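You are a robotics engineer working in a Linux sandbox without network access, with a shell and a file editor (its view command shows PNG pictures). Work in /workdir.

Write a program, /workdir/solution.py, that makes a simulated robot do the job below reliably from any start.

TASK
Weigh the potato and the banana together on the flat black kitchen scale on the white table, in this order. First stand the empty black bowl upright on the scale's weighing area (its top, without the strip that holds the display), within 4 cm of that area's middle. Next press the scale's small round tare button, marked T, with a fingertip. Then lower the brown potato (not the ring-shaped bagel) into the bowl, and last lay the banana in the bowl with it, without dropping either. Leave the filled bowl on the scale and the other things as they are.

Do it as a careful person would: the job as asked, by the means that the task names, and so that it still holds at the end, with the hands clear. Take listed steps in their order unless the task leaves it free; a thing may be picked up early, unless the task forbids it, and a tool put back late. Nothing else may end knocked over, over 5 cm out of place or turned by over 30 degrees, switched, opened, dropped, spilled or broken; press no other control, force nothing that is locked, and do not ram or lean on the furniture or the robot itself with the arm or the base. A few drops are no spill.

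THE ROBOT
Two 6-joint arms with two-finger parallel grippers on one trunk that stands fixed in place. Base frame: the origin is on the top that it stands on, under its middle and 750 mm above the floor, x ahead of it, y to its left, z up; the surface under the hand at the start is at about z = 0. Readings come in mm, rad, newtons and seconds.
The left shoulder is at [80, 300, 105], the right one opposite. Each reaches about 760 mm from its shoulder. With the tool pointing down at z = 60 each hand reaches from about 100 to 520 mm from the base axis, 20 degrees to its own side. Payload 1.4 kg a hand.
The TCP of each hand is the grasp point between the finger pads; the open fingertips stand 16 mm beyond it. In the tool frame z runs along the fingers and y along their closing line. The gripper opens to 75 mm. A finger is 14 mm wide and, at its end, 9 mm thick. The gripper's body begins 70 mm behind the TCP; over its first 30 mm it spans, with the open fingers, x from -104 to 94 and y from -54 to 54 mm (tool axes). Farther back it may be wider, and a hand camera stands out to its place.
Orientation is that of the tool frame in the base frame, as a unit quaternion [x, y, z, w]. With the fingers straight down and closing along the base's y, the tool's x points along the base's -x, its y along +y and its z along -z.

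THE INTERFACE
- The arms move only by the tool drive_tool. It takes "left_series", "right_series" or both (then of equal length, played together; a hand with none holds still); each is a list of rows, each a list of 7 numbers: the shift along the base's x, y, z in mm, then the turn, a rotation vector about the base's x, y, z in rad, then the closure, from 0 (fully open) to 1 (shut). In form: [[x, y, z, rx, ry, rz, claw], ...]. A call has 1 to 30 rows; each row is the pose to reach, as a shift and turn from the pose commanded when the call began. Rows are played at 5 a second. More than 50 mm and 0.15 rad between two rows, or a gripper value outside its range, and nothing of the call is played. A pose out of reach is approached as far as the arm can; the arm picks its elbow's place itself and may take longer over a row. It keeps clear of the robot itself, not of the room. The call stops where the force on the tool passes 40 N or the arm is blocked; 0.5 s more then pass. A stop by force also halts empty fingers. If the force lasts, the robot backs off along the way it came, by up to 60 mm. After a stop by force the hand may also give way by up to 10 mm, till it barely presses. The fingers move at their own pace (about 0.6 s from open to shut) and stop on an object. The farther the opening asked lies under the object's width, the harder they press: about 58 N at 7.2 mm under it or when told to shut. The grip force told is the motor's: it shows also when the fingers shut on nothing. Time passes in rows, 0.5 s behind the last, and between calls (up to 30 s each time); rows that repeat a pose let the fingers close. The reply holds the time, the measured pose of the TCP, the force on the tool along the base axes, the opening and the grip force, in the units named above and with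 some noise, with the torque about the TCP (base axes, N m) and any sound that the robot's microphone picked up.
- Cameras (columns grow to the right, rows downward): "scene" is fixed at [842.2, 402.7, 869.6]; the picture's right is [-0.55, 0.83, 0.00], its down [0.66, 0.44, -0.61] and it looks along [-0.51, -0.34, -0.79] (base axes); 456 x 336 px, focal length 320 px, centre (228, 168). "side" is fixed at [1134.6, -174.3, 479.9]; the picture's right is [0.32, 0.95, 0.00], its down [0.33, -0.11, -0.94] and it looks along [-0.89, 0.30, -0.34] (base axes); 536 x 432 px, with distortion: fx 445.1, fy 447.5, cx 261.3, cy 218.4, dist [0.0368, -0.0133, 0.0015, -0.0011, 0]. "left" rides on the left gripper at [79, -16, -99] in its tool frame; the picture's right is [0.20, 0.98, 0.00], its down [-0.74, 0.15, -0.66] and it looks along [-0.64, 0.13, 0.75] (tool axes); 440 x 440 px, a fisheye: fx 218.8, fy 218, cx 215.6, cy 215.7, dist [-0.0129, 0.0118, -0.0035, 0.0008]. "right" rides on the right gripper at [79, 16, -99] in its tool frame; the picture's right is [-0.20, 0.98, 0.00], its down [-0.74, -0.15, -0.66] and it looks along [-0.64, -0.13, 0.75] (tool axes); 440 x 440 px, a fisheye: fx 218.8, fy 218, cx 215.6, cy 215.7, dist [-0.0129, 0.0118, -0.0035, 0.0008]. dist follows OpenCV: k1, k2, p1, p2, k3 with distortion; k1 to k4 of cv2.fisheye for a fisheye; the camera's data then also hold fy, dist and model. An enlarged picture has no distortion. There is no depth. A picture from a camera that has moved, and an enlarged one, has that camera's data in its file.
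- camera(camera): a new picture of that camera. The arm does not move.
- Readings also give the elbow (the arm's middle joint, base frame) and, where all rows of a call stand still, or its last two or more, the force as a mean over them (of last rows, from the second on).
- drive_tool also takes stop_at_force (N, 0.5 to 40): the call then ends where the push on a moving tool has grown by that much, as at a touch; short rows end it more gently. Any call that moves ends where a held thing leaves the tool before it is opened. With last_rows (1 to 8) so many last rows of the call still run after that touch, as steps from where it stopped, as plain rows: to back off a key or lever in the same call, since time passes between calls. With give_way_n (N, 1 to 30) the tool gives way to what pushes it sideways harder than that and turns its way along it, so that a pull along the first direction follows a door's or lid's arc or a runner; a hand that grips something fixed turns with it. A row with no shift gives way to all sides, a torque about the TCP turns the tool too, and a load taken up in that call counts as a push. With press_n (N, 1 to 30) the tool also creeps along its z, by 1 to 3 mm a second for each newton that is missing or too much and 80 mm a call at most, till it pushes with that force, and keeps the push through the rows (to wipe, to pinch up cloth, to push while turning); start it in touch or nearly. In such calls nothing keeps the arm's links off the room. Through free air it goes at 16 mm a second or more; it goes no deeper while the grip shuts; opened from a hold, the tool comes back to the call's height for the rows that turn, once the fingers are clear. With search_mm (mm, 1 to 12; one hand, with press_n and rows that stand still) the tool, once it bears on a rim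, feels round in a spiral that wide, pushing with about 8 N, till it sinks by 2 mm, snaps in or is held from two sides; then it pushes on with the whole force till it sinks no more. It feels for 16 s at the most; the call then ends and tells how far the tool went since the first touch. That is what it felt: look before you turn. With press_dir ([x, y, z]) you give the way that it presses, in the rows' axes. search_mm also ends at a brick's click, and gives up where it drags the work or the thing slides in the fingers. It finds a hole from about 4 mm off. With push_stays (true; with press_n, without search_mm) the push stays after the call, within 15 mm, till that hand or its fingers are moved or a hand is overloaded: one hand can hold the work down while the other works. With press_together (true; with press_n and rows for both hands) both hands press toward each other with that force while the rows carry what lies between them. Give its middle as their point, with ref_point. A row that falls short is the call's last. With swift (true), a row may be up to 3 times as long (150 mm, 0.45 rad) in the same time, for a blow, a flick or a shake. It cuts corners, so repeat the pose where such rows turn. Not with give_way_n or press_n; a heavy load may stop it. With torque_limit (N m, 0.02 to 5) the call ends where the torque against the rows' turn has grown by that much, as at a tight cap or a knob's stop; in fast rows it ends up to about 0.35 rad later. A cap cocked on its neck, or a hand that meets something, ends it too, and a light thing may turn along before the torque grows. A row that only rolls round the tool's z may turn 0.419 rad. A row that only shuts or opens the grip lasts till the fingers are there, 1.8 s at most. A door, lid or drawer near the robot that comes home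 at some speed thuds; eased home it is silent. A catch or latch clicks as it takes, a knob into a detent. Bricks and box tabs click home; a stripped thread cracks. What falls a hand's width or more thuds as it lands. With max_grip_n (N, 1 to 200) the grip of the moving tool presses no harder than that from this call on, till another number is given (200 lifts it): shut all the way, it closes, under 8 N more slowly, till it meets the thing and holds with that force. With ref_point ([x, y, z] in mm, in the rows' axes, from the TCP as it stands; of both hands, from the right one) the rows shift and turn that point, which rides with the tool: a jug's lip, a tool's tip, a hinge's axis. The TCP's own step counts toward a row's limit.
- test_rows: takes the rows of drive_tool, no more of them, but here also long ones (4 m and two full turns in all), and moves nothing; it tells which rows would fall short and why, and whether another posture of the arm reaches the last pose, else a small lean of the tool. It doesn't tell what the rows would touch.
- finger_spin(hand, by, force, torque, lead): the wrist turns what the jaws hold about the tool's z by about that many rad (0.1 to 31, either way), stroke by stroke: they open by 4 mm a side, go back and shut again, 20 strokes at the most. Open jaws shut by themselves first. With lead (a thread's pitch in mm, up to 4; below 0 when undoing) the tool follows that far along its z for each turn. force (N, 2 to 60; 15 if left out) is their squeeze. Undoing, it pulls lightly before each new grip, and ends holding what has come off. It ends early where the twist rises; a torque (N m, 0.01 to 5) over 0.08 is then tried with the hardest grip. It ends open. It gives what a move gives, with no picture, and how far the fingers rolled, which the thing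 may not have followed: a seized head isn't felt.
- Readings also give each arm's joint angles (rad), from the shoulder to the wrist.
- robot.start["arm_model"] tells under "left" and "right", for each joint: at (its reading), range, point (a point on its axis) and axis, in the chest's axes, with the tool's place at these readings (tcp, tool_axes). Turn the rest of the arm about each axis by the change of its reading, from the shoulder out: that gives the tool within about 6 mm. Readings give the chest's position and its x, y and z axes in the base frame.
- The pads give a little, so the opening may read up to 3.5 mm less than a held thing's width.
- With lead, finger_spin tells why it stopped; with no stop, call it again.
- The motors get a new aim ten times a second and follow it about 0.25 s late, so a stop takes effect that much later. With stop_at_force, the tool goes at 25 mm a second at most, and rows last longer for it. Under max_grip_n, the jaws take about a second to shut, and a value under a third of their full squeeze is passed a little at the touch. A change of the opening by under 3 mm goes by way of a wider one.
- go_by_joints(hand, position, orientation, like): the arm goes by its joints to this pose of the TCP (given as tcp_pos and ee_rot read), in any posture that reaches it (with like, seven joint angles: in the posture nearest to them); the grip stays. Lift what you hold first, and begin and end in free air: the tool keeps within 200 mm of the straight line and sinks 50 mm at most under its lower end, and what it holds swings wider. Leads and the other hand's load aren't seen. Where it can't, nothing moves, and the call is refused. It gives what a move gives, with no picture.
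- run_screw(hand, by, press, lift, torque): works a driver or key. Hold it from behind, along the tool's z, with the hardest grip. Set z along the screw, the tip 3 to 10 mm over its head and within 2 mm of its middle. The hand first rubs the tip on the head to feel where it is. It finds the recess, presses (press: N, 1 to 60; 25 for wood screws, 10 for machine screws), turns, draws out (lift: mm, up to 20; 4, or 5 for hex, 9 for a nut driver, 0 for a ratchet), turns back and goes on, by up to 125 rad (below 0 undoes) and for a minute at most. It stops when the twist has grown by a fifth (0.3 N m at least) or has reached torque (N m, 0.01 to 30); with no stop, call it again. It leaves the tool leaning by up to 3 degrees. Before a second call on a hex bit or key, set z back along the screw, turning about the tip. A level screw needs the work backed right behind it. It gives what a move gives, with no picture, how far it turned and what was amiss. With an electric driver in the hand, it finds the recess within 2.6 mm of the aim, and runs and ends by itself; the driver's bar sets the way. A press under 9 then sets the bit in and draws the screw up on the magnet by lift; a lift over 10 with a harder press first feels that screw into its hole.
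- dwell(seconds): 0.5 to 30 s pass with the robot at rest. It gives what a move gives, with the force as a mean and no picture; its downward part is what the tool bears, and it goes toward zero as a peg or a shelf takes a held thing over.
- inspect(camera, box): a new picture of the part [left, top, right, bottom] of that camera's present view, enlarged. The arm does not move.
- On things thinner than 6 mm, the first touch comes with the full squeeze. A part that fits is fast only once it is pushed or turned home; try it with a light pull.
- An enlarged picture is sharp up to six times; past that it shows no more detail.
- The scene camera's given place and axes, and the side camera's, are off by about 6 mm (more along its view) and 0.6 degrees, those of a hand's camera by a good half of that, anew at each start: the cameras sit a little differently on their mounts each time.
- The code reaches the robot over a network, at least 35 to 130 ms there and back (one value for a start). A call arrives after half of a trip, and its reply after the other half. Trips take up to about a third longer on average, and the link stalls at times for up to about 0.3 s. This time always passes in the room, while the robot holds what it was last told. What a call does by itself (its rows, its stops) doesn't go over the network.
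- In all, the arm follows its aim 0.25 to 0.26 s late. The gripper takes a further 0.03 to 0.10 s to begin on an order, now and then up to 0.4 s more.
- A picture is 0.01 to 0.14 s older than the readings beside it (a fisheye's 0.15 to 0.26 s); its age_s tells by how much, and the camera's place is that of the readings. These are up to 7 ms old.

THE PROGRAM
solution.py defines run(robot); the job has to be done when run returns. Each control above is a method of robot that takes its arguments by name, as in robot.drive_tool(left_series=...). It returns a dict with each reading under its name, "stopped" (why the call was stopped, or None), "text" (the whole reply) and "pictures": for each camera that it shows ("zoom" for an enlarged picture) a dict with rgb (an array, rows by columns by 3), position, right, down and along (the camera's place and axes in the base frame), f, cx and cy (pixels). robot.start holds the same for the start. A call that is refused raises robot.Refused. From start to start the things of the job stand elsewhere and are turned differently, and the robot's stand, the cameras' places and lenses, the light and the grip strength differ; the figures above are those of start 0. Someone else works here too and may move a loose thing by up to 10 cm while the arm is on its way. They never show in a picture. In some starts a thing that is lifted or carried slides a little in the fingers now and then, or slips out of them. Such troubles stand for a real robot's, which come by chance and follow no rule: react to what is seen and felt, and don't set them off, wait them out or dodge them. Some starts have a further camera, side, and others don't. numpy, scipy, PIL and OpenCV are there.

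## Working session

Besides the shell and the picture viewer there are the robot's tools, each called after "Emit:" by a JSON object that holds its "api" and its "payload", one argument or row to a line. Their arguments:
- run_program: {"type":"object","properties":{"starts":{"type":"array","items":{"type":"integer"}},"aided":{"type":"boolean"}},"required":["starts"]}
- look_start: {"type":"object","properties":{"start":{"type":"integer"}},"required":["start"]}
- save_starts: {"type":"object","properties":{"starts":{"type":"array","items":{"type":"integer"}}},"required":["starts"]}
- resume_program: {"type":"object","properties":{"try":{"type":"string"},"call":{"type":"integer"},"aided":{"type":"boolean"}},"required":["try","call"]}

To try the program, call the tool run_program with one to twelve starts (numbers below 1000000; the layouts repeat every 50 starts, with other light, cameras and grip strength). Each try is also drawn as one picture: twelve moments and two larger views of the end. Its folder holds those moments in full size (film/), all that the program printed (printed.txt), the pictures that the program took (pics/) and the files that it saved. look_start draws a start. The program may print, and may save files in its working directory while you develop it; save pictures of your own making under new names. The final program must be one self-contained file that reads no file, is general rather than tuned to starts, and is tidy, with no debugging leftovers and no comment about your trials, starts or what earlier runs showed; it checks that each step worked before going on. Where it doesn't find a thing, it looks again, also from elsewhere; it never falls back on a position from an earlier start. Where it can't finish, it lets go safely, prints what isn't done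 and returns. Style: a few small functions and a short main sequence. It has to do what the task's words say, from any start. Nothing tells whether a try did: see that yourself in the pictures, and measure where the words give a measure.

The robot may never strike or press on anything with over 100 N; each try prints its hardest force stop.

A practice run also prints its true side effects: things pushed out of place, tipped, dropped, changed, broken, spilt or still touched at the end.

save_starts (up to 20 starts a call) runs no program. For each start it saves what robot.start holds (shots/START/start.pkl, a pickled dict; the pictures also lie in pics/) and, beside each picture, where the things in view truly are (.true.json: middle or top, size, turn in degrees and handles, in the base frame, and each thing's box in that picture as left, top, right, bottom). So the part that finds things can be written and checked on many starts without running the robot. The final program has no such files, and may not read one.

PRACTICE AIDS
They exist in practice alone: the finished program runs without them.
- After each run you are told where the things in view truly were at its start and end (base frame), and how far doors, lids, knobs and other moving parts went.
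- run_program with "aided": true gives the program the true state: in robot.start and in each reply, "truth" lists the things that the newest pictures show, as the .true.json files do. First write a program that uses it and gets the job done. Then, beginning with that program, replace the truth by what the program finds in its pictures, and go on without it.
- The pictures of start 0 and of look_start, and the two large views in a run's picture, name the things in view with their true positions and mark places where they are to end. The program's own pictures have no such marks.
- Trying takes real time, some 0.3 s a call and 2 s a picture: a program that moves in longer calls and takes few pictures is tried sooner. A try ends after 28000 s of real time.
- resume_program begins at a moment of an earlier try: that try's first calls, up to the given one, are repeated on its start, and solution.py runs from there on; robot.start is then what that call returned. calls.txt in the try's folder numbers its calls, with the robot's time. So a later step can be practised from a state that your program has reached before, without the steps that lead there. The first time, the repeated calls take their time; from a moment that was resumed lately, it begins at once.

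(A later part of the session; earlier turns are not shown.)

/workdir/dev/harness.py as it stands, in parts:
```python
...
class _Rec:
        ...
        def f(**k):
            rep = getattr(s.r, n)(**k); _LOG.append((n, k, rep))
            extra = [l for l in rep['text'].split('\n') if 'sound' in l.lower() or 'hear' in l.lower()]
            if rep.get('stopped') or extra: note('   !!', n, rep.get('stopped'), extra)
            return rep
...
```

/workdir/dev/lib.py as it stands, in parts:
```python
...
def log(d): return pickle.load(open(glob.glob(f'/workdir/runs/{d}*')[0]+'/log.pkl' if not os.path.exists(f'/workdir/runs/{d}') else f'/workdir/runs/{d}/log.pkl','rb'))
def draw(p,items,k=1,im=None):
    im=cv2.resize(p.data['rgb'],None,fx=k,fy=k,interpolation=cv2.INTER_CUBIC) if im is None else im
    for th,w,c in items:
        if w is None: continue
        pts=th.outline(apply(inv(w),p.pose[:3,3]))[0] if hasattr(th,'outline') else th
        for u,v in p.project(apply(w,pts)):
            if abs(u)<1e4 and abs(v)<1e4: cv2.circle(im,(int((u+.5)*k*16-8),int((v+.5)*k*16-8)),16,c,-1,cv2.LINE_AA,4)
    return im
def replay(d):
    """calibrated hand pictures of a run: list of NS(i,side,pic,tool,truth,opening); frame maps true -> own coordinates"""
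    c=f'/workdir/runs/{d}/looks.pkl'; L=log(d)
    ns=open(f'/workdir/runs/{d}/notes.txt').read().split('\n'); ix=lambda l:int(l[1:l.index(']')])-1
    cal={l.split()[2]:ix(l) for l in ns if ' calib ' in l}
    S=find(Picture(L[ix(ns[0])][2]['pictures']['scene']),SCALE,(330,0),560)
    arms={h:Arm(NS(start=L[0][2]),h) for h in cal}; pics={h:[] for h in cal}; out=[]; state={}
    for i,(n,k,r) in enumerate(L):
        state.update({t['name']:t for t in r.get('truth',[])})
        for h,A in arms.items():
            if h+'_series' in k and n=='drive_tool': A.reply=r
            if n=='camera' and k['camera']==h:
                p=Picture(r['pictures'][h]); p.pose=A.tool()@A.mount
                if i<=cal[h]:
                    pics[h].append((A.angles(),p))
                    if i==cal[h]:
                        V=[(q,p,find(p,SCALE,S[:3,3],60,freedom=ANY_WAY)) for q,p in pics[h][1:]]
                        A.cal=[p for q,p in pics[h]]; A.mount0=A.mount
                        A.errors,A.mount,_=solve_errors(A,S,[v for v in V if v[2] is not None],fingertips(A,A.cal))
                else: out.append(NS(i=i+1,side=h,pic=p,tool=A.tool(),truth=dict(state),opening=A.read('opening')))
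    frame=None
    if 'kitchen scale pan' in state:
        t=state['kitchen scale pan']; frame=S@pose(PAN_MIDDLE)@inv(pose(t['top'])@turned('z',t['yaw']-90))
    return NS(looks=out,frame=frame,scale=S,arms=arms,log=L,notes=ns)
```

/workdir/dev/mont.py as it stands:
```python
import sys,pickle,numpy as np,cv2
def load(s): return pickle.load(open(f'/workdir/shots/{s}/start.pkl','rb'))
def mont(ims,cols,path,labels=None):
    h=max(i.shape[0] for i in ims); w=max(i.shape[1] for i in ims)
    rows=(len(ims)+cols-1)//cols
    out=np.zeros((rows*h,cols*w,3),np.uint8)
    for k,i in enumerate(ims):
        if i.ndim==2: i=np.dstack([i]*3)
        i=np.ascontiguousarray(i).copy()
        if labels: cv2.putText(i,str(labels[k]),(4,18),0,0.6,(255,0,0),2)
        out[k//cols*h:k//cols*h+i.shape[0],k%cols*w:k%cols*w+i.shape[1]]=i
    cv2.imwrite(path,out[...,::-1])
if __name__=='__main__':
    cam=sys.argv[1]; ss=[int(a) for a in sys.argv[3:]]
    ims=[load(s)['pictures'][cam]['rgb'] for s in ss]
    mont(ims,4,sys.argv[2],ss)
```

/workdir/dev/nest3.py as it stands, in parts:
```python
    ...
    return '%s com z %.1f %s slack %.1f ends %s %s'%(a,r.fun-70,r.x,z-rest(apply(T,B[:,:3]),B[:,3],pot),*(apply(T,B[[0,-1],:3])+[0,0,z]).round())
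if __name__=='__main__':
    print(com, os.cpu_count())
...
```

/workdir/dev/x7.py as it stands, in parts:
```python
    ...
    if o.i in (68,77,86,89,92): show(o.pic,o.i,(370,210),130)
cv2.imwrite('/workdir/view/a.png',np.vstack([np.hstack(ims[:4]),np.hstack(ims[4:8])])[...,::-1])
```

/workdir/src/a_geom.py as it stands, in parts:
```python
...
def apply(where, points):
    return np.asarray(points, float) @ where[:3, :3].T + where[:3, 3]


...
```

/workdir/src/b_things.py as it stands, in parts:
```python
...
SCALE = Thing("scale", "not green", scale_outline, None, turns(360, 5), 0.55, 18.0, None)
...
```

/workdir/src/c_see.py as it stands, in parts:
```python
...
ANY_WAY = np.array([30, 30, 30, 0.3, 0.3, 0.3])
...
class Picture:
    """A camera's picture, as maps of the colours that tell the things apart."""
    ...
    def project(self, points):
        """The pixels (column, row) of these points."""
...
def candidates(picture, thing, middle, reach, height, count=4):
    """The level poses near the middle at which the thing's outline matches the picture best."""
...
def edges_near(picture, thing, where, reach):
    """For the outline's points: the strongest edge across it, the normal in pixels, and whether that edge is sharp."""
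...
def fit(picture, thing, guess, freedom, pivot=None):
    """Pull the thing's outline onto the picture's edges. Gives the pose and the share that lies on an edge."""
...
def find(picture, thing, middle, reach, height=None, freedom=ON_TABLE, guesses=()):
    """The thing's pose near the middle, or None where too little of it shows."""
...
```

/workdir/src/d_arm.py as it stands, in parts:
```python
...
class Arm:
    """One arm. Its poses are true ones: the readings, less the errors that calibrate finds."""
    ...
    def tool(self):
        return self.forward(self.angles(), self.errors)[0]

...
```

Emit:
{"api": "run_program", "payload": {
  "starts": [100,102,104,156,208,259,310,364,417,472,526,578],
  "aided": true
}}

```text
start 100: the program ran to its end; ended at 247 s after 134 calls; force stops 0; side effects: none; picture: runs/014_start100/film.png
truly, at the start (base frame, mm): takeout bowl middle [476.0, 327.0, 35.0], turned 170.0 degrees; kitchen scale pan top [412.0, 30.0, 18.0], turned 90.0 degrees; kitchen scale tare button middle [516.0, 85.0, 19.0], slid to -0.0 (shut 0.0, open 2.0); potato middle [314.0, -204.0, 24.0], turned 154.0 degrees; banana middle [205.0, 108.0, 16.0]; wide usb plug middle [404.0, -338.0, 3.0], turned 40.0 degrees; cross screwdriver middle [340.0, -510.0, 15.0], turned -172.0 degrees; raisin bagel middle [240.0, -93.0, 19.0]; kitchen scale middle [430.0, 30.0, 9.0], turned 90.0 degrees; chilli middle [241.0, 22.0, 9.0], turned 180.0 degrees; long usb cable middle [112.0, -420.0, 2.0]; carrot middle [360.0, 650.0, 16.0], turned -105.0 degrees; apple middle [230.0, 590.0, 33.0], turned -150.0 degrees; laptop power button middle [280.0, -629.0, 9.0], slid to -0.0 (shut 0.0, open 2.0); onion middle [120.0, 550.0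, 39.0], turned -170.0 degrees
truly, at the end (base frame, mm): takeout bowl middle [420.0, 32.0, 53.0], turned 166.0 degrees; kitchen scale pan top [412.0, 30.0, 18.0], turned 90.0 degrees; kitchen scale tare button middle [516.0, 85.0, 19.0], slid to -0.0 (shut 0.0, open 2.0); potato middle [430.0, 24.0, 46.0], turned -100.0 degrees; banana middle [416.0, 67.0, 63.0]; cross screwdriver middle [340.0, -510.0, 15.0], turned -172.0 degrees; apple middle [230.0, 590.0, 33.0], turned -150.0 degrees; long usb cable middle [112.0, -420.0, 2.0]; onion middle [120.0, 550.0, 39.0], turned -170.0 degrees; wide usb plug middle [404.0, -338.0, 3.0], turned 40.0 degrees; laptop power button middle [280.0, -629.0, 9.0], slid to -0.0 (shut 0.0, open 2.0); carrot middle [360.0, 650.0, 16.0], turned -105.0 degrees; tape wad middle [5.0, -408.0, 4.0], turned 150.0 degrees; pencil middle [114.0, -670.0, 4.0], turned 156.0 degrees; paper cup middle [-20.0, 530.0, 56.0], turned 180.0 degrees; laptop lid middle [212.0, -795.0, 121.0], turned to 108.1 degrees (shut 0.0, open 125.0)
truly, parts that move: kitchen scale tare button slides from 0 (shut) to 2 (open) mm: -0 at the start, -0 to 2 on the way, -0 at the end; laptop power button slides from 0 (shut) to 2 (open) mm: -0 at the start, -0 to -0 on the way, -0 at the end; laptop lid turns from 0 (shut) to 125 (open) degrees: 108.1 at the start, 108.1 to 108.1 on the way, 108.1 at the end
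Done: the potato and the banana are in the tared bowl on the scale.

start 102: the program ran to its end; ended at 245 s after 132 calls; force stops 0; side effects: none; picture: runs/014_start102/film.png
truly, at the start (base frame, mm): takeout bowl middle [444.0, 270.0, 35.0], turned -180.0 degrees; kitchen scale pan top [362.0, 30.0, 18.0], turned 90.0 degrees; kitchen scale tare button middle [466.0, 85.0, 19.0], slid to -0.0 (shut 0.0, open 2.0); potato middle [384.0, -125.0, 24.0], turned 127.0 degrees; banana middle [155.0, 108.0, 16.0]; wide usb plug middle [354.0, -338.0, 3.0], turned 40.0 degrees; cross screwdriver middle [290.0, -510.0, 15.0], turned -172.0 degrees; kitchen scale middle [380.0, 30.0, 9.0], turned 90.0 degrees; raisin bagel middle [190.0, -93.0, 19.0]; carrot middle [310.0, 650.0, 16.0], turned -105.0 degrees; chilli middle [191.0, 22.0, 9.0], turned 180.0 degrees; apple middle [180.0, 590.0, 33.0], turned -150.0 degrees; long usb cable middle [62.0, -420.0, 2.0]
truly, at the end (base frame, mm): takeout bowl middle [369.0, 27.0, 53.0], turned 172.0 degrees; kitchen scale pan top [362.0, 30.0, 18.0], turned 90.0 degrees; kitchen scale tare button middle [466.0, 85.0, 19.0], slid to -0.0 (shut 0.0, open 2.0); potato middle [381.0, 18.0, 46.0], turned -117.0 degrees; banana middle [374.0, 61.0, 62.0]; cross screwdriver middle [290.0, -510.0, 15.0], turned -172.0 degrees; wide usb plug middle [354.0, -338.0, 3.0], turned 40.0 degrees; laptop power button middle [230.0, -629.0, 9.0], slid to -0.0 (shut 0.0, open 2.0); long usb cable middle [62.0, -420.0, 2.0]; pencil middle [64.0, -670.0, 4.0], turned 156.0 degrees; tape wad middle [-45.0, -408.0, 4.0], turned 150.0 degrees; laptop lid middle [162.0, -795.0, 121.0], turned to 108.1 degrees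 (shut 0.0, open 125.0); paper cup middle [-70.0, 530.0, 56.0], turned 180.0 degrees; laptop middle [307.0, -795.0, 8.0], turned 90.0 degrees; raisin bagel middle [190.0, -93.0, 19.0]; slim usb plug middle [-136.0, -350.0, 3.0], turned 82.0 degrees
truly, parts that move: kitchen scale tare button slides from 0 (shut) to 2 (open) mm: -0 at the start, -0 to 2 on the way, -0 at the end; laptop lid turns from 0 (shut) to 125 (open) degrees: 108.1 at the start, 108.1 to 108.1 on the way, 108.1 at the end; laptop power button slides from 0 (shut) to 2 (open) mm: -0 at the start, -0 to -0 on the way, -0 at the end
Done: the potato and the banana are in the tared bowl on the scale.

start 104: the program ran to its end; ended at 282 s after 150 calls; force stops 0; side effects: none; picture: runs/014_start104/film.png
truly, at the start (base frame, mm): takeout bowl middle [497.0, 217.0, 35.0], turned -19.0 degrees; kitchen scale pan top [412.0, -20.0, 18.0], turned 90.0 degrees; kitchen scale tare button middle [516.0, 35.0, 19.0], slid to -0.0 (shut 0.0, open 2.0); potato middle [241.0, -283.0, 24.0], turned 92.0 degrees; banana middle [205.0, 58.0, 16.0]; wide usb plug middle [404.0, -388.0, 3.0], turned 40.0 degrees; raisin bagel middle [240.0, -143.0, 19.0]; cross screwdriver middle [340.0, -560.0, 15.0], turned -172.0 degrees; kitchen scale middle [430.0, -20.0, 9.0], turned 90.0 degrees; carrot middle [360.0, 600.0, 16.0], turned -105.0 degrees; apple middle [230.0, 540.0, 33.0], turned -150.0 degrees; chilli middle [241.0, -28.0, 9.0], turned 180.0 degrees; onion middle [120.0, 500.0, 39.0], turned -170.0 degrees; long usb cable middle [112.0, -470.0, 2.0]; laptop power button middle [280.0, -679.0, 9.0], slid to -0.0 (shut 0.0, open 2.0); tape wad middle [5.0, -458.0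, 4.0], turned 150.0 degrees
truly, at the end (base frame, mm): takeout bowl middle [416.0, -25.0, 53.0], turned -19.0 degrees; kitchen scale pan top [412.0, -20.0, 18.0], turned 90.0 degrees; kitchen scale tare button middle [516.0, 35.0, 19.0], slid to -0.0 (shut 0.0, open 2.0); potato middle [422.0, -38.0, 46.0], turned 5.0 degrees; banana middle [439.0, 1.0, 62.0]; apple middle [230.0, 540.0, 33.0], turned -150.0 degrees; cross screwdriver middle [340.0, -560.0, 15.0], turned -172.0 degrees; onion middle [120.0, 500.0, 39.0], turned -170.0 degrees; wide usb plug middle [404.0, -388.0, 3.0], turned 40.0 degrees; long usb cable middle [112.0, -470.0, 2.0]; tape wad middle [5.0, -458.0, 4.0], turned 150.0 degrees; paper cup middle [-20.0, 480.0, 56.0], turned 180.0 degrees; raisin bagel middle [240.0, -143.0, 19.0]; pencil middle [114.0, -720.0, 4.0], turned 156.0 degrees; dinner plate middle [50.0, 700.0, 13.0], turned 180.0 degrees; masking tape middle [390.0, 760.0, 13.0], turned -180.0 degrees
truly, parts that move: kitchen scale tare button slides from 0 (shut) to 2 (open) mm: -0 at the start, -0 to 2 on the way, -0 at the end; laptop power button slides from 0 (shut) to 2 (open) mm: -0 at the start, -0 to -0 on the way, -0 at the end; laptop lid turns from 0 (shut) to 125 (open) degrees: 108.1 at the start, 108.1 to 108.1 on the way, 108.1 at the end
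Trouble: the right arm does not reach [ 244. -299.   62.].
Done: the potato and the banana are in the tared bowl on the scale.

start 156: the program ran to its end; ended at 262 s after 131 calls; force stops 0; side effects: none; picture: runs/014_start156/film.png
truly, at the start (base frame, mm): takeout bowl middle [390.0, -253.0, 35.0], turned 112.0 degrees; kitchen scale pan top [238.0, 20.0, 18.0], turned -90.0 degrees; kitchen scale tare button middle [134.0, -35.0, 19.0], slid to -0.0 (shut 0.0, open 2.0); potato middle [405.0, 239.0, 24.0], turned -168.0 degrees; banana middle [445.0, -58.0, 16.0]; raisin bagel middle [410.0, 143.0, 19.0]; wide usb plug middle [246.0, 388.0, 3.0], turned -140.0 degrees; long usb cable middle [538.0, 470.0, 2.0]; onion middle [530.0, -500.0, 39.0], turned 10.0 degrees; apple middle [420.0, -540.0, 33.0], turned 30.0 degrees; chilli middle [409.0, 28.0, 9.0], turned 0.0 degrees; cross screwdriver middle [310.0, 560.0, 15.0], turned 8.0 degrees; carrot middle [290.0, -600.0, 16.0], turned 75.0 degrees; tape wad middle [645.0, 458.0, 4.0], turned -30.0 degrees; paper cup middle [670.0, -480.0, 56.0], turned 0.0 degrees; kitchen scale middle [220.0, 20.0, 9.0], turned -90.0 degrees
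truly, at the end (base frame, mm): takeout bowl middle [252.0, 28.0, 53.0], turned 122.0 degrees; kitchen scale pan top [238.0, 20.0, 18.0], turned -90.0 degrees; kitchen scale tare button middle [134.0, -35.0, 19.0], slid to -0.0 (shut 0.0, open 2.0); potato middle [257.0, 14.0, 46.0], turned -176.0 degrees; banana middle [269.0, 54.0, 60.0]; wide usb plug middle [246.0, 388.0, 3.0], turned -140.0 degrees; cross screwdriver middle [310.0, 560.0, 15.0], turned 8.0 degrees; carrot middle [290.0, -600.0, 16.0], turned 75.0 degrees; apple middle [420.0, -540.0, 33.0], turned 30.0 degrees; onion middle [530.0, -500.0, 39.0], turned 10.0 degrees; long usb cable middle [538.0, 470.0, 2.0]; masking tape middle [260.0, -760.0, 13.0], turned 0.0 degrees; raisin bagel middle [410.0, 143.0, 19.0]; tape wad middle [645.0, 458.0, 4.0], turned -30.0 degrees; pencil middle [536.0, 720.0, 4.0], turned -24.0 degrees; paper cup middle [670.0, -480.0, 56.0], turned 0.0 degrees
truly, parts that move: kitchen scale tare button slides from 0 (shut) to 2 (open) mm: -0 at the start, -0 to 1.9 on the way, -0 at the end; laptop power button slides from 0 (shut) to 2 (open) mm: -0 at the start, -0 to -0 on the way, -0 at the end; laptop lid turns from 0 (shut) to 125 (open) degrees: 108.1 at the start, 108.1 to 108.1 on the way, 108.1 at the end
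Done: the potato and the banana are in the tared bowl on the scale.

start 208: the program ran to its end; ended at 339 s after 155 calls; force stops 0; side effects: none; picture: runs/014_start208/film.png
truly, at the start (base frame, mm): takeout bowl middle [408.0, -147.0, 35.0], turned 174.0 degrees; kitchen scale pan top [238.0, 120.0, 18.0], turned -90.0 degrees; kitchen scale tare button middle [134.0, 65.0, 19.0], slid to -0.0 (shut 0.0, open 2.0); potato middle [244.0, 332.0, 24.0], turned 40.0 degrees; banana middle [445.0, 42.0, 16.0]; raisin bagel middle [410.0, 243.0, 19.0]; apple middle [420.0, -440.0, 33.0], turned 30.0 degrees; onion middle [530.0, -400.0, 39.0], turned 10.0 degrees; chilli middle [409.0, 128.0, 9.0], turned 0.0 degrees; carrot middle [290.0, -500.0, 16.0], turned 75.0 degrees; wide usb plug middle [246.0, 488.0, 3.0], turned -140.0 degrees; kitchen scale middle [220.0, 120.0, 9.0], turned -90.0 degrees; paper cup middle [670.0, -380.0, 56.0], turned 0.0 degrees; long usb cable middle [538.0, 570.0, 2.0]; dinner plate middle [600.0, -600.0, 13.0], turned 0.0 degrees; hex key middle [390.0, -670.0, 3.0], turned 85.0 degrees
truly, at the end (base frame, mm): takeout bowl middle [408.0, -147.0, 35.0], turned 174.0 degrees; kitchen scale pan top [238.0, 120.0, 18.0], turned -90.0 degrees; kitchen scale tare button middle [134.0, 65.0, 19.0], slid to -0.0 (shut 0.0, open 2.0); potato middle [244.0, 332.0, 24.0], turned 40.0 degrees; banana middle [445.0, 42.0, 16.0]; carrot middle [290.0, -500.0, 16.0], turned 75.0 degrees; wide usb plug middle [246.0, 488.0, 3.0], turned -140.0 degrees; apple middle [420.0, -440.0, 33.0], turned 30.0 degrees; cross screwdriver middle [310.0, 660.0, 15.0], turned 8.0 degrees; masking tape middle [260.0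, -660.0, 13.0], turned 0.0 degrees; onion middle [530.0, -400.0, 39.0], turned 10.0 degrees; hex key middle [390.0, -670.0, 3.0], turned 85.0 degrees; raisin bagel middle [410.0, 243.0, 19.0]; long usb cable middle [538.0, 570.0, 2.0]; kitchen scale middle [220.0, 120.0, 9.0], turned -90.0 degrees; dinner plate middle [600.0, -600.0, 13.0], turned 0.0 degrees
truly, parts that move: kitchen scale tare button slides from 0 (shut) to 2 (open) mm: -0 at the start, -0 to -0 on the way, -0 at the end; laptop power button slides from 0 (shut) to 2 (open) mm: -0 at the start, -0 to -0 on the way, -0 at the end; clamp jaw slides from -27 (shut) to 30 (open) mm: -0.8 at the start, -0.8 to -0.8 on the way, -0.8 at the end
the scale is not found. Not done: find the scale, stand the bowl on the scale, tare, put the potato in the bowl, lay the banana in the bowl.

start 259: the program ran to its end; ended at 239 s after 131 calls; force stops 0; side effects: none; picture: runs/014_start259/film.png
truly, at the start (base frame, mm): takeout bowl middle [391.0, -161.0, 35.0], turned 64.0 degrees; kitchen scale pan top [238.0, 120.0, 18.0], turned -90.0 degrees; kitchen scale tare button middle [134.0, 65.0, 19.0], slid to -0.0 (shut 0.0, open 2.0); potato middle [231.0, 371.0, 24.0], turned 9.0 degrees; banana middle [445.0, 42.0, 16.0]; raisin bagel middle [410.0, 243.0, 19.0]; apple middle [420.0, -440.0, 33.0], turned 30.0 degrees; onion middle [530.0, -400.0, 39.0], turned 10.0 degrees; chilli middle [409.0, 128.0, 9.0], turned 0.0 degrees; carrot middle [290.0, -500.0, 16.0], turned 75.0 degrees; wide usb plug middle [246.0, 488.0, 3.0], turned -140.0 degrees; kitchen scale middle [220.0, 120.0, 9.0], turned -90.0 degrees; paper cup middle [670.0, -380.0, 56.0], turned 0.0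 degrees; long usb cable middle [538.0, 570.0, 2.0]; dinner plate middle [600.0, -600.0, 13.0], turned 0.0 degrees; hex key middle [390.0, -670.0, 3.0], turned 85.0 degrees
truly, at the end (base frame, mm): takeout bowl middle [248.0, 126.0, 53.0], turned 68.0 degrees; kitchen scale pan top [238.0, 120.0, 18.0], turned -90.0 degrees; kitchen scale tare button middle [134.0, 65.0, 19.0], slid to -0.0 (shut 0.0, open 2.0); potato middle [230.0, 127.0, 46.0], turned -69.0 degrees; banana middle [267.0, 98.0, 62.0]; carrot middle [290.0, -500.0, 16.0], turned 75.0 degrees; wide usb plug middle [246.0, 488.0, 3.0], turned -140.0 degrees; apple middle [420.0, -440.0, 33.0], turned 30.0 degrees; masking tape middle [260.0, -660.0, 13.0], turned 0.0 degrees; cross screwdriver middle [310.0, 660.0, 15.0], turned 8.0 degrees; raisin bagel middle [410.0, 243.0, 19.0]; hex key middle [390.0, -670.0, 3.0], turned 85.0 degrees; onion middle [530.0, -400.0, 39.0], turned 10.0 degrees; long usb cable middle [538.0, 570.0, 2.0]; kitchen scale middle [220.0, 120.0, 9.0], turned -90.0 degrees; chilli middle [409.0, 128.0, 9.0], turned 0.0 degrees
truly, parts that move: kitchen scale tare button slides from 0 (shut) to 2 (open) mm: -0 at the start, -0 to 2 on the way, -0 at the end; laptop power button slides from 0 (shut) to 2 (open) mm: -0 at the start, -0 to -0 on the way, -0 at the end
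Done: the potato and the banana are in the tared bowl on the scale.

start 310: the program ran to its end; ended at 253 s after 134 calls; force stops 0; side effects: none; picture: runs/014_start310/film.png
truly, at the start (base frame, mm): takeout bowl middle [377.0, 164.0, 35.0], turned -180.0 degrees; kitchen scale pan top [362.0, -20.0, 18.0], turned 90.0 degrees; kitchen scale tare button middle [466.0, 35.0, 19.0], slid to -0.0 (shut 0.0, open 2.0); potato middle [431.0, -216.0, 24.0], turned 12.0 degrees; banana middle [155.0, 58.0, 16.0]; wide usb plug middle [354.0, -388.0, 3.0], turned 40.0 degrees; raisin bagel middle [190.0, -143.0, 19.0]; kitchen scale middle [380.0, -20.0, 9.0], turned 90.0 degrees; cross screwdriver middle [290.0, -560.0, 15.0], turned -172.0 degrees; carrot middle [310.0, 600.0, 16.0], turned -105.0 degrees; apple middle [180.0, 540.0, 33.0], turned -150.0 degrees; chilli middle [191.0, -28.0, 9.0], turned 180.0 degrees; onion middle [70.0, 500.0, 39.0], turned -170.0 degrees; long usb cable middle [62.0, -470.0, 2.0]
truly, at the end (base frame, mm): takeout bowl middle [366.0, -20.0, 53.0], turned 174.0 degrees; kitchen scale pan top [362.0, -20.0, 18.0], turned 90.0 degrees; kitchen scale tare button middle [466.0, 35.0, 19.0], slid to -0.0 (shut 0.0, open 2.0); potato middle [373.0, -34.0, 46.0], turned 48.0 degrees; banana middle [378.0, 12.0, 62.0]; cross screwdriver middle [290.0, -560.0, 15.0], turned -172.0 degrees; wide usb plug middle [354.0, -388.0, 3.0], turned 40.0 degrees; apple middle [180.0, 540.0, 33.0], turned -150.0 degrees; onion middle [70.0, 500.0, 39.0], turned -170.0 degrees; long usb cable middle [62.0, -470.0, 2.0]; raisin bagel middle [190.0, -143.0, 19.0]; tape wad middle [-45.0, -458.0, 4.0], turned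 150.0 degrees; paper cup middle [-70.0, 480.0, 56.0], turned 180.0 degrees; pencil middle [64.0, -720.0, 4.0], turned 156.0 degrees; dinner plate middle [0.0, 700.0, 13.0], turned 180.0 degrees; laptop lid middle [162.0, -845.0, 121.0], turned to 108.1 degrees (shut 0.0, open 125.0)
truly, parts that move: kitchen scale tare button slides from 0 (shut) to 2 (open) mm: -0 at the start, -0 to 1.9 on the way, -0 at the end; laptop lid turns from 0 (shut) to 125 (open) degrees: 108.1 at the start, 108.1 to 108.1 on the way, 108.1 at the end
Done: the potato and the banana are in the tared bowl on the scale.

start 364: the program ran to its end; ended at 250 s after 133 calls; force stops 0; side effects: none; picture: runs/014_start364/film.png
truly, at the start (base frame, mm): takeout bowl middle [331.0, 422.0, 35.0], turned 82.0 degrees; kitchen scale pan top [412.0, 80.0, 18.0], turned 90.0 degrees; kitchen scale tare button middle [516.0, 135.0, 19.0], slid to -0.0 (shut 0.0, open 2.0); potato middle [412.0, -190.0, 24.0], turned 10.0 degrees; banana middle [205.0, 158.0, 16.0]; apple middle [230.0, 640.0, 33.0], turned -150.0 degrees; onion middle [120.0, 600.0, 39.0], turned -170.0 degrees; wide usb plug middle [404.0, -288.0, 3.0], turned 40.0 degrees; carrot middle [360.0, 700.0, 16.0], turned -105.0 degrees; cross screwdriver middle [340.0, -460.0, 15.0], turned -172.0 degrees; paper cup middle [-20.0, 580.0, 56.0], turned 180.0 degrees; dinner plate middle [50.0, 800.0, 13.0], turned 180.0 degrees; hex key middle [260.0, 870.0, 3.0], turned -95.0 degrees; raisin bagel middle [240.0, -43.0, 19.0]; long usb cable middle [112.0, -370.0, 2.0]; laptop power button middle [280.0, -579.0, 9.0], slid to -0.0 (shut 0.0, open 2.0)
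truly, at the end (base frame, mm): takeout bowl middle [421.0, 78.0, 53.0], turned 73.0 degrees; kitchen scale pan top [412.0, 80.0, 18.0], turned 90.0 degrees; kitchen scale tare button middle [516.0, 135.0, 19.0], slid to -0.0 (shut 0.0, open 2.0); potato middle [435.0, 66.0, 46.0], turned 80.0 degrees; banana middle [423.0, 113.0, 63.0]; cross screwdriver middle [340.0, -460.0, 15.0], turned -172.0 degrees; long usb cable middle [112.0, -370.0, 2.0]; apple middle [230.0, 640.0, 33.0], turned -150.0 degrees; onion middle [120.0, 600.0, 39.0], turned -170.0 degrees; wide usb plug middle [404.0, -288.0, 3.0], turned 40.0 degrees; pencil middle [114.0, -620.0, 4.0], turned 156.0 degrees; carrot middle [360.0, 700.0, 16.0], turned -105.0 degrees; laptop lid middle [212.0, -745.0, 121.0], turned to 108.1 degrees (shut 0.0, open 125.0); tape wad middle [5.0, -358.0, 4.0], turned 150.0 degrees; paper cup middle [-20.0, 580.0, 56.0], turned 180.0 degrees; laptop middle [357.0, -745.0, 8.0], turned 90.0 degrees
truly, parts that move: kitchen scale tare button slides from 0 (shut) to 2 (open) mm: -0 at the start, -0 to 2 on the way, -0 at the end; laptop power button slides from 0 (shut) to 2 (open) mm: -0 at the start, -0 to -0 on the way, -0 at the end; laptop lid turns from 0 (shut) to 125 (open) degrees: 108.1 at the start, 108.1 to 108.1 on the way, 108.1 at the end
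Done: the potato and the banana are in the tared bowl on the scale.

start 417: the program ran to its end; ended at 242 s after 128 calls; force stops 0; side effects: none; picture: runs/014_start417/film.png
truly, at the start (base frame, mm): takeout bowl middle [305.0, 351.0, 35.0], turned 165.0 degrees; kitchen scale pan top [362.0, 30.0, 18.0], turned 90.0 degrees; kitchen scale tare button middle [466.0, 85.0, 19.0], slid to -0.0 (shut 0.0, open 2.0); potato middle [239.0, -208.0, 24.0], turned 35.0 degrees; banana middle [155.0, 108.0, 16.0]; wide usb plug middle [354.0, -338.0, 3.0], turned 40.0 degrees; cross screwdriver middle [290.0, -510.0, 15.0], turned -172.0 degrees; kitchen scale middle [380.0, 30.0, 9.0], turned 90.0 degrees; raisin bagel middle [190.0, -93.0, 19.0]; carrot middle [310.0, 650.0, 16.0], turned -105.0 degrees; chilli middle [191.0, 22.0, 9.0], turned 180.0 degrees; apple middle [180.0, 590.0, 33.0], turned -150.0 degrees; long usb cable middle [62.0, -420.0, 2.0]; onion middle [70.0, 550.0, 39.0], turned -170.0 degrees
truly, at the end (base frame, mm): takeout bowl middle [371.0, 34.0, 53.0], turned 168.0 degrees; kitchen scale pan top [362.0, 30.0, 18.0], turned 90.0 degrees; kitchen scale tare button middle [466.0, 85.0, 19.0], slid to -0.0 (shut 0.0, open 2.0); potato middle [379.0, 23.0, 46.0], turned 63.0 degrees; banana middle [375.0, 69.0, 63.0]; cross screwdriver middle [290.0, -510.0, 15.0], turned -172.0 degrees; wide usb plug middle [354.0, -338.0, 3.0], turned 40.0 degrees; apple middle [180.0, 590.0, 33.0], turned -150.0 degrees; carrot middle [310.0, 650.0, 16.0], turned -105.0 degrees; laptop power button middle [230.0, -629.0, 9.0], slid to -0.0 (shut 0.0, open 2.0); long usb cable middle [62.0, -420.0, 2.0]; onion middle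 [70.0, 550.0, 39.0], turned -170.0 degrees; pencil middle [64.0, -670.0, 4.0], turned 156.0 degrees; tape wad middle [-45.0, -408.0, 4.0], turned 150.0 degrees; paper cup middle [-70.0, 530.0, 56.0], turned 180.0 degrees; raisin bagel middle [190.0, -93.0, 19.0]
truly, parts that move: kitchen scale tare button slides from 0 (shut) to 2 (open) mm: -0 at the start, -0 to 2 on the way, -0 at the end; laptop lid turns from 0 (shut) to 125 (open) degrees: 108.1 at the start, 108.1 to 108.1 on the way, 108.1 at the end; laptop power button slides from 0 (shut) to 2 (open) mm: -0 at the start, -0 to -0 on the way, -0 at the end; clamp jaw slides from -27 (shut) to 30 (open) mm: -0.8 at the start, -0.8 to -0.8 on the way, -0.8 at the end
Done: the potato and the banana are in the tared bowl on the scale.

start 472: the program ran to its end; ended at 260 s after 135 calls; force stops 0; side effects: none; picture: runs/014_start472/film.png
truly, at the start (base frame, mm): takeout bowl middle [341.0, 312.0, 35.0], turned -122.0 degrees; kitchen scale pan top [412.0, 80.0, 18.0], turned 90.0 degrees; kitchen scale tare button middle [516.0, 135.0, 19.0], slid to -0.0 (shut 0.0, open 2.0); potato middle [318.0, -197.0, 24.0], turned -55.0 degrees; banana middle [205.0, 158.0, 16.0]; wide usb plug middle [404.0, -288.0, 3.0], turned 40.0 degrees; cross screwdriver middle [340.0, -460.0, 15.0], turned -172.0 degrees; kitchen scale middle [430.0, 80.0, 9.0], turned 90.0 degrees; chilli middle [241.0, 72.0, 9.0], turned 180.0 degrees; raisin bagel middle [240.0, -43.0, 19.0]; long usb cable middle [112.0, -370.0, 2.0]; laptop power button middle [280.0, -579.0, 9.0], slid to -0.0 (shut 0.0, open 2.0); apple middle [230.0, 640.0, 33.0], turned -150.0 degrees; carrot middle [360.0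, 700.0, 16.0], turned -105.0 degrees; tape wad middle [5.0, -358.0, 4.0], turned 150.0 degrees; onion middle [120.0, 600.0, 39.0], turned -170.0 degrees
truly, at the end (base frame, mm): takeout bowl middle [412.0, 76.0, 53.0], turned -124.0 degrees; kitchen scale pan top [412.0, 80.0, 18.0], turned 90.0 degrees; kitchen scale tare button middle [516.0, 135.0, 19.0], slid to -0.0 (shut 0.0, open 2.0); potato middle [424.0, 64.0, 46.0], turned 82.0 degrees; banana middle [405.0, 110.0, 61.0]; cross screwdriver middle [340.0, -460.0, 15.0], turned -172.0 degrees; laptop power button middle [280.0, -579.0, 9.0], slid to -0.0 (shut 0.0, open 2.0); long usb cable middle [112.0, -370.0, 2.0]; apple middle [230.0, 640.0, 33.0], turned -150.0 degrees; onion middle [120.0, 600.0, 39.0], turned -170.0 degrees; wide usb plug middle [404.0, -288.0, 3.0], turned 40.0 degrees; carrot middle [360.0, 700.0, 16.0], turned -105.0 degrees; pencil middle [114.0, -620.0, 4.0], turned 156.0 degrees; tape wad middle [5.0, -358.0, 4.0], turned 150.0 degrees; laptop lid middle [212.0, -745.0, 121.0], turned to 108.1 degrees (shut 0.0, open 125.0); paper cup middle [-20.0, 580.0, 56.0], turned 180.0 degrees
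truly, parts that move: kitchen scale tare button slides from 0 (shut) to 2 (open) mm: -0 at the start, -0 to 1.9 on the way, -0 at the end; laptop power button slides from 0 (shut) to 2 (open) mm: -0 at the start, -0 to -0 on the way, -0 at the end; laptop lid turns from 0 (shut) to 125 (open) degrees: 108.1 at the start, 108.1 to 108.1 on the way, 108.1 at the end; clamp jaw slides from -27 (shut) to 30 (open) mm: -0.8 at the start, -0.8 to -0.8 on the way, -0.8 at the end
Done: the potato and the banana are in the tared bowl on the scale.

start 526: the program ran to its end; ended at 249 s after 134 calls; force stops 0; side effects: none; picture: runs/014_start526/film.png
truly, at the start (base frame, mm): takeout bowl middle [337.0, 327.0, 35.0], turned 60.0 degrees; kitchen scale pan top [412.0, 30.0, 18.0], turned 90.0 degrees; kitchen scale tare button middle [516.0, 85.0, 19.0], slid to -0.0 (shut 0.0, open 2.0); potato middle [457.0, -255.0, 24.0], turned -33.0 degrees; banana middle [205.0, 108.0, 16.0]; wide usb plug middle [404.0, -338.0, 3.0], turned 40.0 degrees; cross screwdriver middle [340.0, -510.0, 15.0], turned -172.0 degrees; raisin bagel middle [240.0, -93.0, 19.0]; kitchen scale middle [430.0, 30.0, 9.0], turned 90.0 degrees; chilli middle [241.0, 22.0, 9.0], turned 180.0 degrees; long usb cable middle [112.0, -420.0, 2.0]; carrot middle [360.0, 650.0, 16.0], turned -105.0 degrees; apple middle [230.0, 590.0, 33.0], turned -150.0 degrees; laptop power button middle [280.0, -629.0, 9.0], slid to -0.0 (shut 0.0, open 2.0); onion middle [120.0, 550.0, 39.0], turned -170.0 degrees
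truly, at the end (base frame, mm): takeout bowl middle [416.0, 29.0, 53.0], turned 55.0 degrees; kitchen scale pan top [412.0, 30.0, 18.0], turned 90.0 degrees; potato middle [425.0, 18.0, 46.0], turned 74.0 degrees; banana middle [415.0, 64.0, 63.0]; cross screwdriver middle [340.0, -510.0, 15.0], turned -172.0 degrees; apple middle [230.0, 590.0, 33.0], turned -150.0 degrees; long usb cable middle [112.0, -420.0, 2.0]; onion middle [120.0, 550.0, 39.0], turned -170.0 degrees; wide usb plug middle [404.0, -338.0, 3.0], turned 40.0 degrees; laptop power button middle [280.0, -629.0, 9.0], slid to -0.0 (shut 0.0, open 2.0); carrot middle [360.0, 650.0, 16.0], turned -105.0 degrees; pencil middle [114.0, -670.0, 4.0], turned 156.0 degrees; paper cup middle [-20.0, 530.0, 56.0], turned 180.0 degrees; laptop lid middle [212.0, -795.0, 121.0], turned to 108.1 degrees (shut 0.0, open 125.0); raisin bagel middle [240.0, -93.0, 19.0]; slim usb plug middle [-86.0, -350.0, 3.0], turned 82.0 degrees
truly, parts that move: kitchen scale tare button slides from 0 (shut) to 2 (open) mm: -0 at the start, -0 to 2 on the way, -0 at the end; laptop power button slides from 0 (shut) to 2 (open) mm: -0 at the start, -0 to -0 on the way, -0 at the end; laptop lid turns from 0 (shut) to 125 (open) degrees: 108.1 at the start, 108.1 to 108.1 on the way, 108.1 at the end; clamp jaw slides from -27 (shut) to 30 (open) mm: -0.8 at the start, -0.8 to -0.8 on the way, -0.8 at the end; clamp release lever turns from 0 (shut) to 20 (open) degrees: -0 at the start, -0 to -0 on the way, -0 at the end
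Done: the potato and the banana are in the tared bowl on the scale.

start 578: the program ran to its end; ended at 253 s after 129 calls; force stops 0; side effects: none; picture: runs/014_start578/film.png
truly, at the start (base frame, mm): takeout bowl middle [510.0, 298.0, 35.0], turned -9.0 degrees; kitchen scale pan top [412.0, 30.0, 18.0], turned 90.0 degrees; kitchen scale tare button middle [516.0, 85.0, 19.0], slid to -0.0 (shut 0.0, open 2.0); potato middle [416.0, -156.0, 24.0], turned -54.0 degrees; banana middle [205.0, 108.0, 16.0]; wide usb plug middle [404.0, -338.0, 3.0], turned 40.0 degrees; cross screwdriver middle [340.0, -510.0, 15.0], turned -172.0 degrees; raisin bagel middle [240.0, -93.0, 19.0]; kitchen scale middle [430.0, 30.0, 9.0], turned 90.0 degrees; chilli middle [241.0, 22.0, 9.0], turned 180.0 degrees; long usb cable middle [112.0, -420.0, 2.0]; carrot middle [360.0, 650.0, 16.0], turned -105.0 degrees; apple middle [230.0, 590.0, 33.0], turned -150.0 degrees; laptop power button middle [280.0, -629.0, 9.0], slid to -0.0 (shut 0.0, open 2.0)
truly, at the end (base frame, mm): takeout bowl middle [408.0, 30.0, 53.0], turned -11.0 degrees; kitchen scale pan top [412.0, 30.0, 18.0], turned 90.0 degrees; kitchen scale tare button middle [516.0, 85.0, 19.0], slid to -0.0 (shut 0.0, open 2.0); potato middle [422.0, 19.0, 46.0], turned 49.0 degrees; banana middle [418.0, 63.0, 62.0]; cross screwdriver middle [340.0, -510.0, 15.0], turned -172.0 degrees; apple middle [230.0, 590.0, 33.0], turned -150.0 degrees; long usb cable middle [112.0, -420.0, 2.0]; onion middle [120.0, 550.0, 39.0], turned -170.0 degrees; wide usb plug middle [404.0, -338.0, 3.0], turned 40.0 degrees; laptop power button middle [280.0, -629.0, 9.0], slid to -0.0 (shut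 0.0, open 2.0); carrot middle [360.0, 650.0, 16.0], turned -105.0 degrees; pencil middle [114.0, -670.0, 4.0], turned 156.0 degrees; paper cup middle [-20.0, 530.0, 56.0], turned 180.0 degrees; laptop lid middle [212.0, -795.0, 121.0], turned to 108.1 degrees (shut 0.0, open 125.0); raisin bagel middle [240.0, -93.0, 19.0]
truly, parts that move: kitchen scale tare button slides from 0 (shut) to 2 (open) mm: -0 at the start, -0 to 2 on the way, -0 at the end; laptop power button slides from 0 (shut) to 2 (open) mm: -0 at the start, -0 to -0 on the way, -0 at the end; laptop lid turns from 0 (shut) to 125 (open) degrees: 108.1 at the start, 108.1 to 108.1 on the way, 108.1 at the end; clamp release lever turns from 0 (shut) to 20 (open) degrees: -0 at the start, -0 to -0 on the way, -0 at the end
Done: the potato and the banana are in the tared bowl on the scale.
```

```bash
cd /workdir/dev; python3 rep.py 014 2>&1 | cut -c1-190 | grep -v "^       \[.*!!"; cat ../runs/014_start208/notes.txt | cut -c1-170 | head -50
```

```text
014_start100 bowl z54 t1 [ 3 -8] t0 pot z46 t0 [ 8 -7] ban z76>64>63 t3 [8 2]
    bowl [99, 93, 66, 44, 69, 36, 51] pot [98, 95, 86] ban [98, 98, 97] hand ['0.69', '0.60', '0.60', '0.57'] tips ['2/0.29', '2/0.54']
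014_start102 bowl z56 t4 [  4 -11] t0 pot z48 t0 [ 8 -9] ban z74>63>62 t2 [ 7 -3]
    bowl [93, 84, 56, 52, 76, 45, 62] pot [98, 99, 89] ban [99, 99, 97] hand ['0.64', '0.66', '0.55', '0.58'] tips ['2/0.33', '2/0.49']
014_start104 bowl z55 t2 [ 2 -9] t0 pot z48 t0 [  2 -10] ban z75>62>62 t3 [ 4 -5]
    bowl [66, 74, 68, 79, 44, 77, 43, 68] pot [99, 99, 99, 99, 87] ban [99, 99, 97] hand ['0.57', '0.68', '0.57', '0.54'] tips ['2/0.31', '2/0.53']
       [86] seen [ -9.2 -13.1  -0. ] [-0. -0. 12.]
       [99] seen [ -8.4 -13.6  -0. ] [-0.   0.   5.5]
014_start156 bowl z56 t4 [ 8 11] t0 pot z47 t0 [15  9] ban z65>60>60 t0 [14  8]
    bowl [83, 89, 66, 56, 70, 37, 63] pot [97, 94, 78] ban [99, 99, 85] hand ['0.55', '0.55', '0.41', '0.42'] tips ['2/0.26', '2/0.47']
014_start208 incomplete
    bowl [] pot [] ban [] hand [] tips ['2/0.25', '2/0.21', '2/0.22', '2/0.46', '2/0.28', '2/0.34', '2/0.25', '2/0.41']
014_start259 bowl z56 t3 [8 8] t0 pot z52 t0 [5 3] ban z77>63>62 t0 [10  6]
    bowl [98, 90, 52, 45, 70, 33, 68] pot [91, 99, 85] ban [99, 99, 96] hand ['0.71', '0.69', '0.46', '0.47'] tips ['2/0.28', '2/0.37']
014_start310 bowl z55 t3 [ -5 -13] t0 pot z50 t0 [  1 -13] ban z74>64>62 t2 [4 0]
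    bowl [98, 67, 59, 58, 79, 49, 68] pot [99, 92, 91] ban [99, 99, 98] hand ['0.71', '0.71', '0.59', '0.58'] tips ['2/0.43', '2/0.50']
014_start364 bowl z53 t1 [10 -7] t0 pot z49 t0 [ 9 -6] ban z76>66>63 t1 [ 9 -2]
    bowl [73, 76, 56, 49, 77, 40, 58] pot [99, 90, 95] ban [99, 99, 96] hand ['0.66', '0.73', '0.56', '0.53'] tips ['2/0.38', '2/0.53']
014_start417 bowl z55 t2 [ 1 -2] t0 pot z48 t0 [7 0] ban z75>64>63 t1 [9 4]
    bowl [79, 90, 68, 47, 66, 34, 63] pot [99, 99, 99] ban [99, 99, 97] hand ['0.60', '0.63', '0.55', '0.56'] tips ['2/0.30', '2/0.42']
014_start472 bowl z56 t3 [ -2 -10] t0 pot z47 t0 [-3 -9] ban z77>66>61 t2 [ 0 -4]
    bowl [98, 70, 65, 23, 40, 48, 44, 68] pot [99, 99, 74] ban [99, 99, 97] hand ['0.72', '0.67', '0.56', '0.56'] tips ['2/0.36', '2/1.32']
014_start526 bowl z54 t2 [ 0 -6] t0 pot z48 t0 [ 3 -5] ban z76>66>63 t0 [ 4 -1]
    bowl [98, 93, 66, 47, 77, 34, 70] pot [99, 99, 99] ban [99, 99, 97] hand ['0.69', '0.65', '0.57', '0.60'] tips ['2/0.34', '2/0.40']
014_start578 bowl z56 t3 [ 1 -8] t0 pot z48 t0 [ 0 -3] ban z73>66>62 t0 [-4  0]
    bowl [98, 89, 65, 49, 77, 36, 65] pot [99, 99, 93] ban [99, 99, 97] hand ['0.70', '0.66', '0.55', '0.58'] tips ['2/0.34', '2/0.39']
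[6] find scale [97. 97. 51. 48.] [222.6 131.5  18. ]
[10] find scale [87. 46. 44. 16.] [220.5 139.4  18.8]
[12] find scale [75. 38. 35. 34.] [216.  131.9  18.5]
[14] find scale [74. 74. 51. 32.] [218.5 125.   16. ]
[14] calib left 2 0.25 [ 0.5 -0.5  0.1 -2.5 -0.8 -2.4] [-5.6 11.6] [  77.4  -14.2 -101.2]
[21] find scale [53. 37. 27.  6.] [218.5 115.2  23.2]
[23] find scale [48. 33. 30. 16.] [216.4 114.5  22. ]
[25] find scale [77. 42. 37. 27.] [216.9 113.1  20.5]
[27] find scale [73. 40. 35. 28.] [218.4 112.8  21.1]
[29] find scale [44. 32. 29. 20.] [218.9 115.4  22.2]
[33] find scale [95. 51. 45. 33.] [222.5 131.5  18. ]
[37] find scale [98. 46. 45. 44.] [222.7 132.6  18.4]
[39] find scale [78. 78. 40. 30.] [222.3 131.8  18.7]
[41] find scale [79. 41. 40. 29.] [221.8 131.3  18. ]
[41] calib left 2 0.21 [ 0.4 -0.1 -0.3 -2.4 -0.7 -2.4] [-6.9 11.6] [  77.8  -14.2 -101.1]
[48] find scale [54. 40. 14. 12.] [218.  115.3  23.5]
[50] find scale [54. 33. 30. 16.] [216.5 114.7  22. ]
[52] find scale [74. 43. 36. 27.] [216.6 113.   20.3]
[54] find scale [74. 39. 34. 27.] [217.9 112.8  21.1]
[56] find scale [42. 31. 29. 10.] [218.2 114.3  22.1]
[60] find scale [79. 30. 30. 16.] [224.4 121.   18. ]
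[64] find scale [85. 44. 43. 28.] [222.7 132.1  18.8]
[66] find scale [74. 50. 49. 30.] [222.3 131.6  18. ]
[68] find scale [82. 41. 36. 30.] [222.7 130.9  17.2]
[68] calib left 2 0.22 [ 1.5  0.1 -0.6 -2.3 -1.  -3.1] [-1.7  5.1] [  77.9  -14.3 -101. ]
[74] find scale [56. 45. 35. 17.] [218.  115.   23.6]
[76] find scale [61. 37. 30. 15.] [215.9 115.6  22.9]
[78] find scale [87. 46. 41. 35.] [217.1 113.   20.3]
[78] calib right 2 0.46 [-0.8  0.1 -0.1 -0.9  1.2 -0.3] [-5.7  5.1] [ 81.   17.9 -96.6]
[82] find scale [95. 95. 48. 41.] [222.4 131.5  18. ]
[84] find scale [22. 19. 14. 10.] [ 543.1 -167.6   18. ]
[87] find scale [25. 15. 13. 12.] [226.9 116.3  18. ]
[90] find scale [17. 17. 17. 13.] [701.4 286.1  18. ]
[94] find scale [15. 13. 12.  8.] [ 444.4 -127.9   18. ]
[98] find scale [17. 12. 12.  0.] [689.7 340.1  18. ]
[101] find scale [24. 23. 13. 10.] [ 468.7 -124.    18. ]
[104] find scale [85. 39. 39. 38.] [224.  121.3  18. ]
[107] find scale [97. 47. 44. 43.] [223.9 119.9  18.6]
[109] find scale [77. 77. 38. 35.] [224.3 121.5  18.2]
[111] find scale [82. 43. 39. 28.] [224.4 120.5  18.3]
[111] calib left 2 0.28 [ 1.4 -0.3  0.1 -2.5 -0.7 -2.9] [-1.6  3.4] [  78.1  -14.3 -101.1]
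[117] find scale [58. 39. 21. 11.] [225.1 120.6  17.4]
[119] find scale [67. 48. 34. 14.] [224.1 121.5  18. ]
[121] find scale [86. 44. 41. 34.] [224.5 121.1  17.6]
[121] calib right 2 0.34 [-0.4 -0.1 -0.  -0.8  1.3 -0. ] [-3.4  5.1] [ 81.2  18.  -96.3]
[125] find scale [97. 97. 47. 45.] [222.5 131.5  18. ]
[127] find scale [72. 72. 72. 47.] [226.7 118.6  18. ]
[132] find scale [88. 45. 43. 38.] [224.8 121.3  18.5]
[134] find scale [77. 76. 37. 35.] [224.2 121.7  18. ]
[136] find scale [79. 50. 41. 27.] [223.7 121.9  17.3]
```

```bash
cd /workdir/dev; sed -n '/plan potato/,/placed potato/p' ../runs/014_start104/notes.txt | cut -c1-170
```

```text
[82] plan potato right 16.84 [ 249.8 -272.2   26.8] [  0.1  21.4 -52.8] [412.5 -24.1  48.8] [ 15.1  15.1 -52.8]
[86] find potato [99. 98. 66. 55. 48.] [ 240.6 -284.1   24. ]
[86] seen [ -9.2 -13.1  -0. ] [-0. -0. 12.]
[90] find bowl [79. 79. 79.] [417.3 -25.8  88. ]
[90] bowl off 12.02
[90] area potato 0.0
[92] find potato [99. 53. 52. 51.] [ 249.7 -270.9   24. ]
[93] passes right 10 every row is in reach
[94] passes right 10 every row is in reach
[95] passes right 10 every row is in reach
[95] plan potato right 16.84 [ 249.8 -272.1   26.8] [ -0.3  21.4 -52.8] [416.3 -26.2  48.8] [ 20.1   7.3 -52.8]
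[99] find potato [99. 98. 62. 56. 51.] [ 241.3 -284.6   24. ]
[99] seen [ -8.4 -13.6  -0. ] [-0.   0.   5.5]
[103] lower [-0.9  1.  -0.4] [-0.6 -0.7  1.9]
[104] gripped 59.2 26.7
[106] in hand 0.57 [-0.  -0.4 -6.6] [-0.  0. -0.] 59.2
[109] in hand 0.68 [-4.2 -2.1 15.3] [-0.  0.  0.] 59.2
[109] find bowl [44. 44. 13.  9.] [416.4 -24.3  88. ]
[115] lower [-0.8 -0.5 -0.2] [-2.2 -2.5 -1.5]
[115] placed potato [424.3 -30.7  44.3]
```

```bash
cd /workdir/dev; cat > x9.py <<'EOF'
from lib import *
import lib
def calpics(d,side):
    L=log(d); A=Arm(NS(start=L[0][2]),side); out=[]
    for i,(n,k,r) in enumerate(L):
        if side+'_series' in k and n=='drive_tool': A.reply=r
        if n=='camera' and k['camera']==side:
            p=Picture(r['pictures'][side]); p.pose=A.tool()@A.mount; out.append((i+1,p))
    S=find(Picture([r for n,k,r in L if n=='camera'][0]['pictures']['scene']),SCALE,(330,0),560)
    return S,out
if __name__=='__main__':
    S,P=calpics('014_start208','right'); ims=[]
    for i,p in P:
        if i in (21,23,29):
            w,s=max((fit(p,SCALE,g,ANY_WAY) for g in candidates(p,SCALE,S[:3,3],60,18)),key=lambda f:f[1])
            pts,e,n,sh=edges_near(p,SCALE,w,3); m=((p.project(apply(w,pts))-e)*n).sum(1); ok=sh&(abs(m)<1.2)
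            print(i,s,len(pts),sh.sum(),ok.sum())
            ims.append(draw(p,[(pts[ok],w,(0,255,0)),(pts[~ok&sh],w,(255,0,0)),(pts[~sh],w,(0,100,255))],1.4))
    cv2.imwrite('/workdir/view/a.png',np.hstack(ims)[...,::-1])
EOF
python3 x9.py; grep -B5 "calib right" ../runs/014_start472/notes.txt | cut -c1-150
```

```text
21 0.5384615384615384 104 56 56
23 0.4807692307692308 104 55 50
29 0.4423076923076923 104 46 46
[14] find scale [92. 91. 42. 41.] [433.8  87.1  14.6]
[14] calib left 2 0.36 [ 0.5 -0.  -0.2 -1.   0.3  1. ] [-14.6  -5.8] [  83.7  -17.7 -103. ]
[20] find scale [69. 68. 47. 29.] [427.9  68.4   5.3]
[23] find scale [61. 61. 38. 29.] [438.4  73.5  14.8]
[26] find scale [68. 68. 44. 31.] [437.4  74.7  17.2]
[26] calib right 2 1.32 [ 0.9  0.  -0.4 -2.3 -0.6  2.4] [-12.1 -20.7] [  82.4   19.  -102.4]
```

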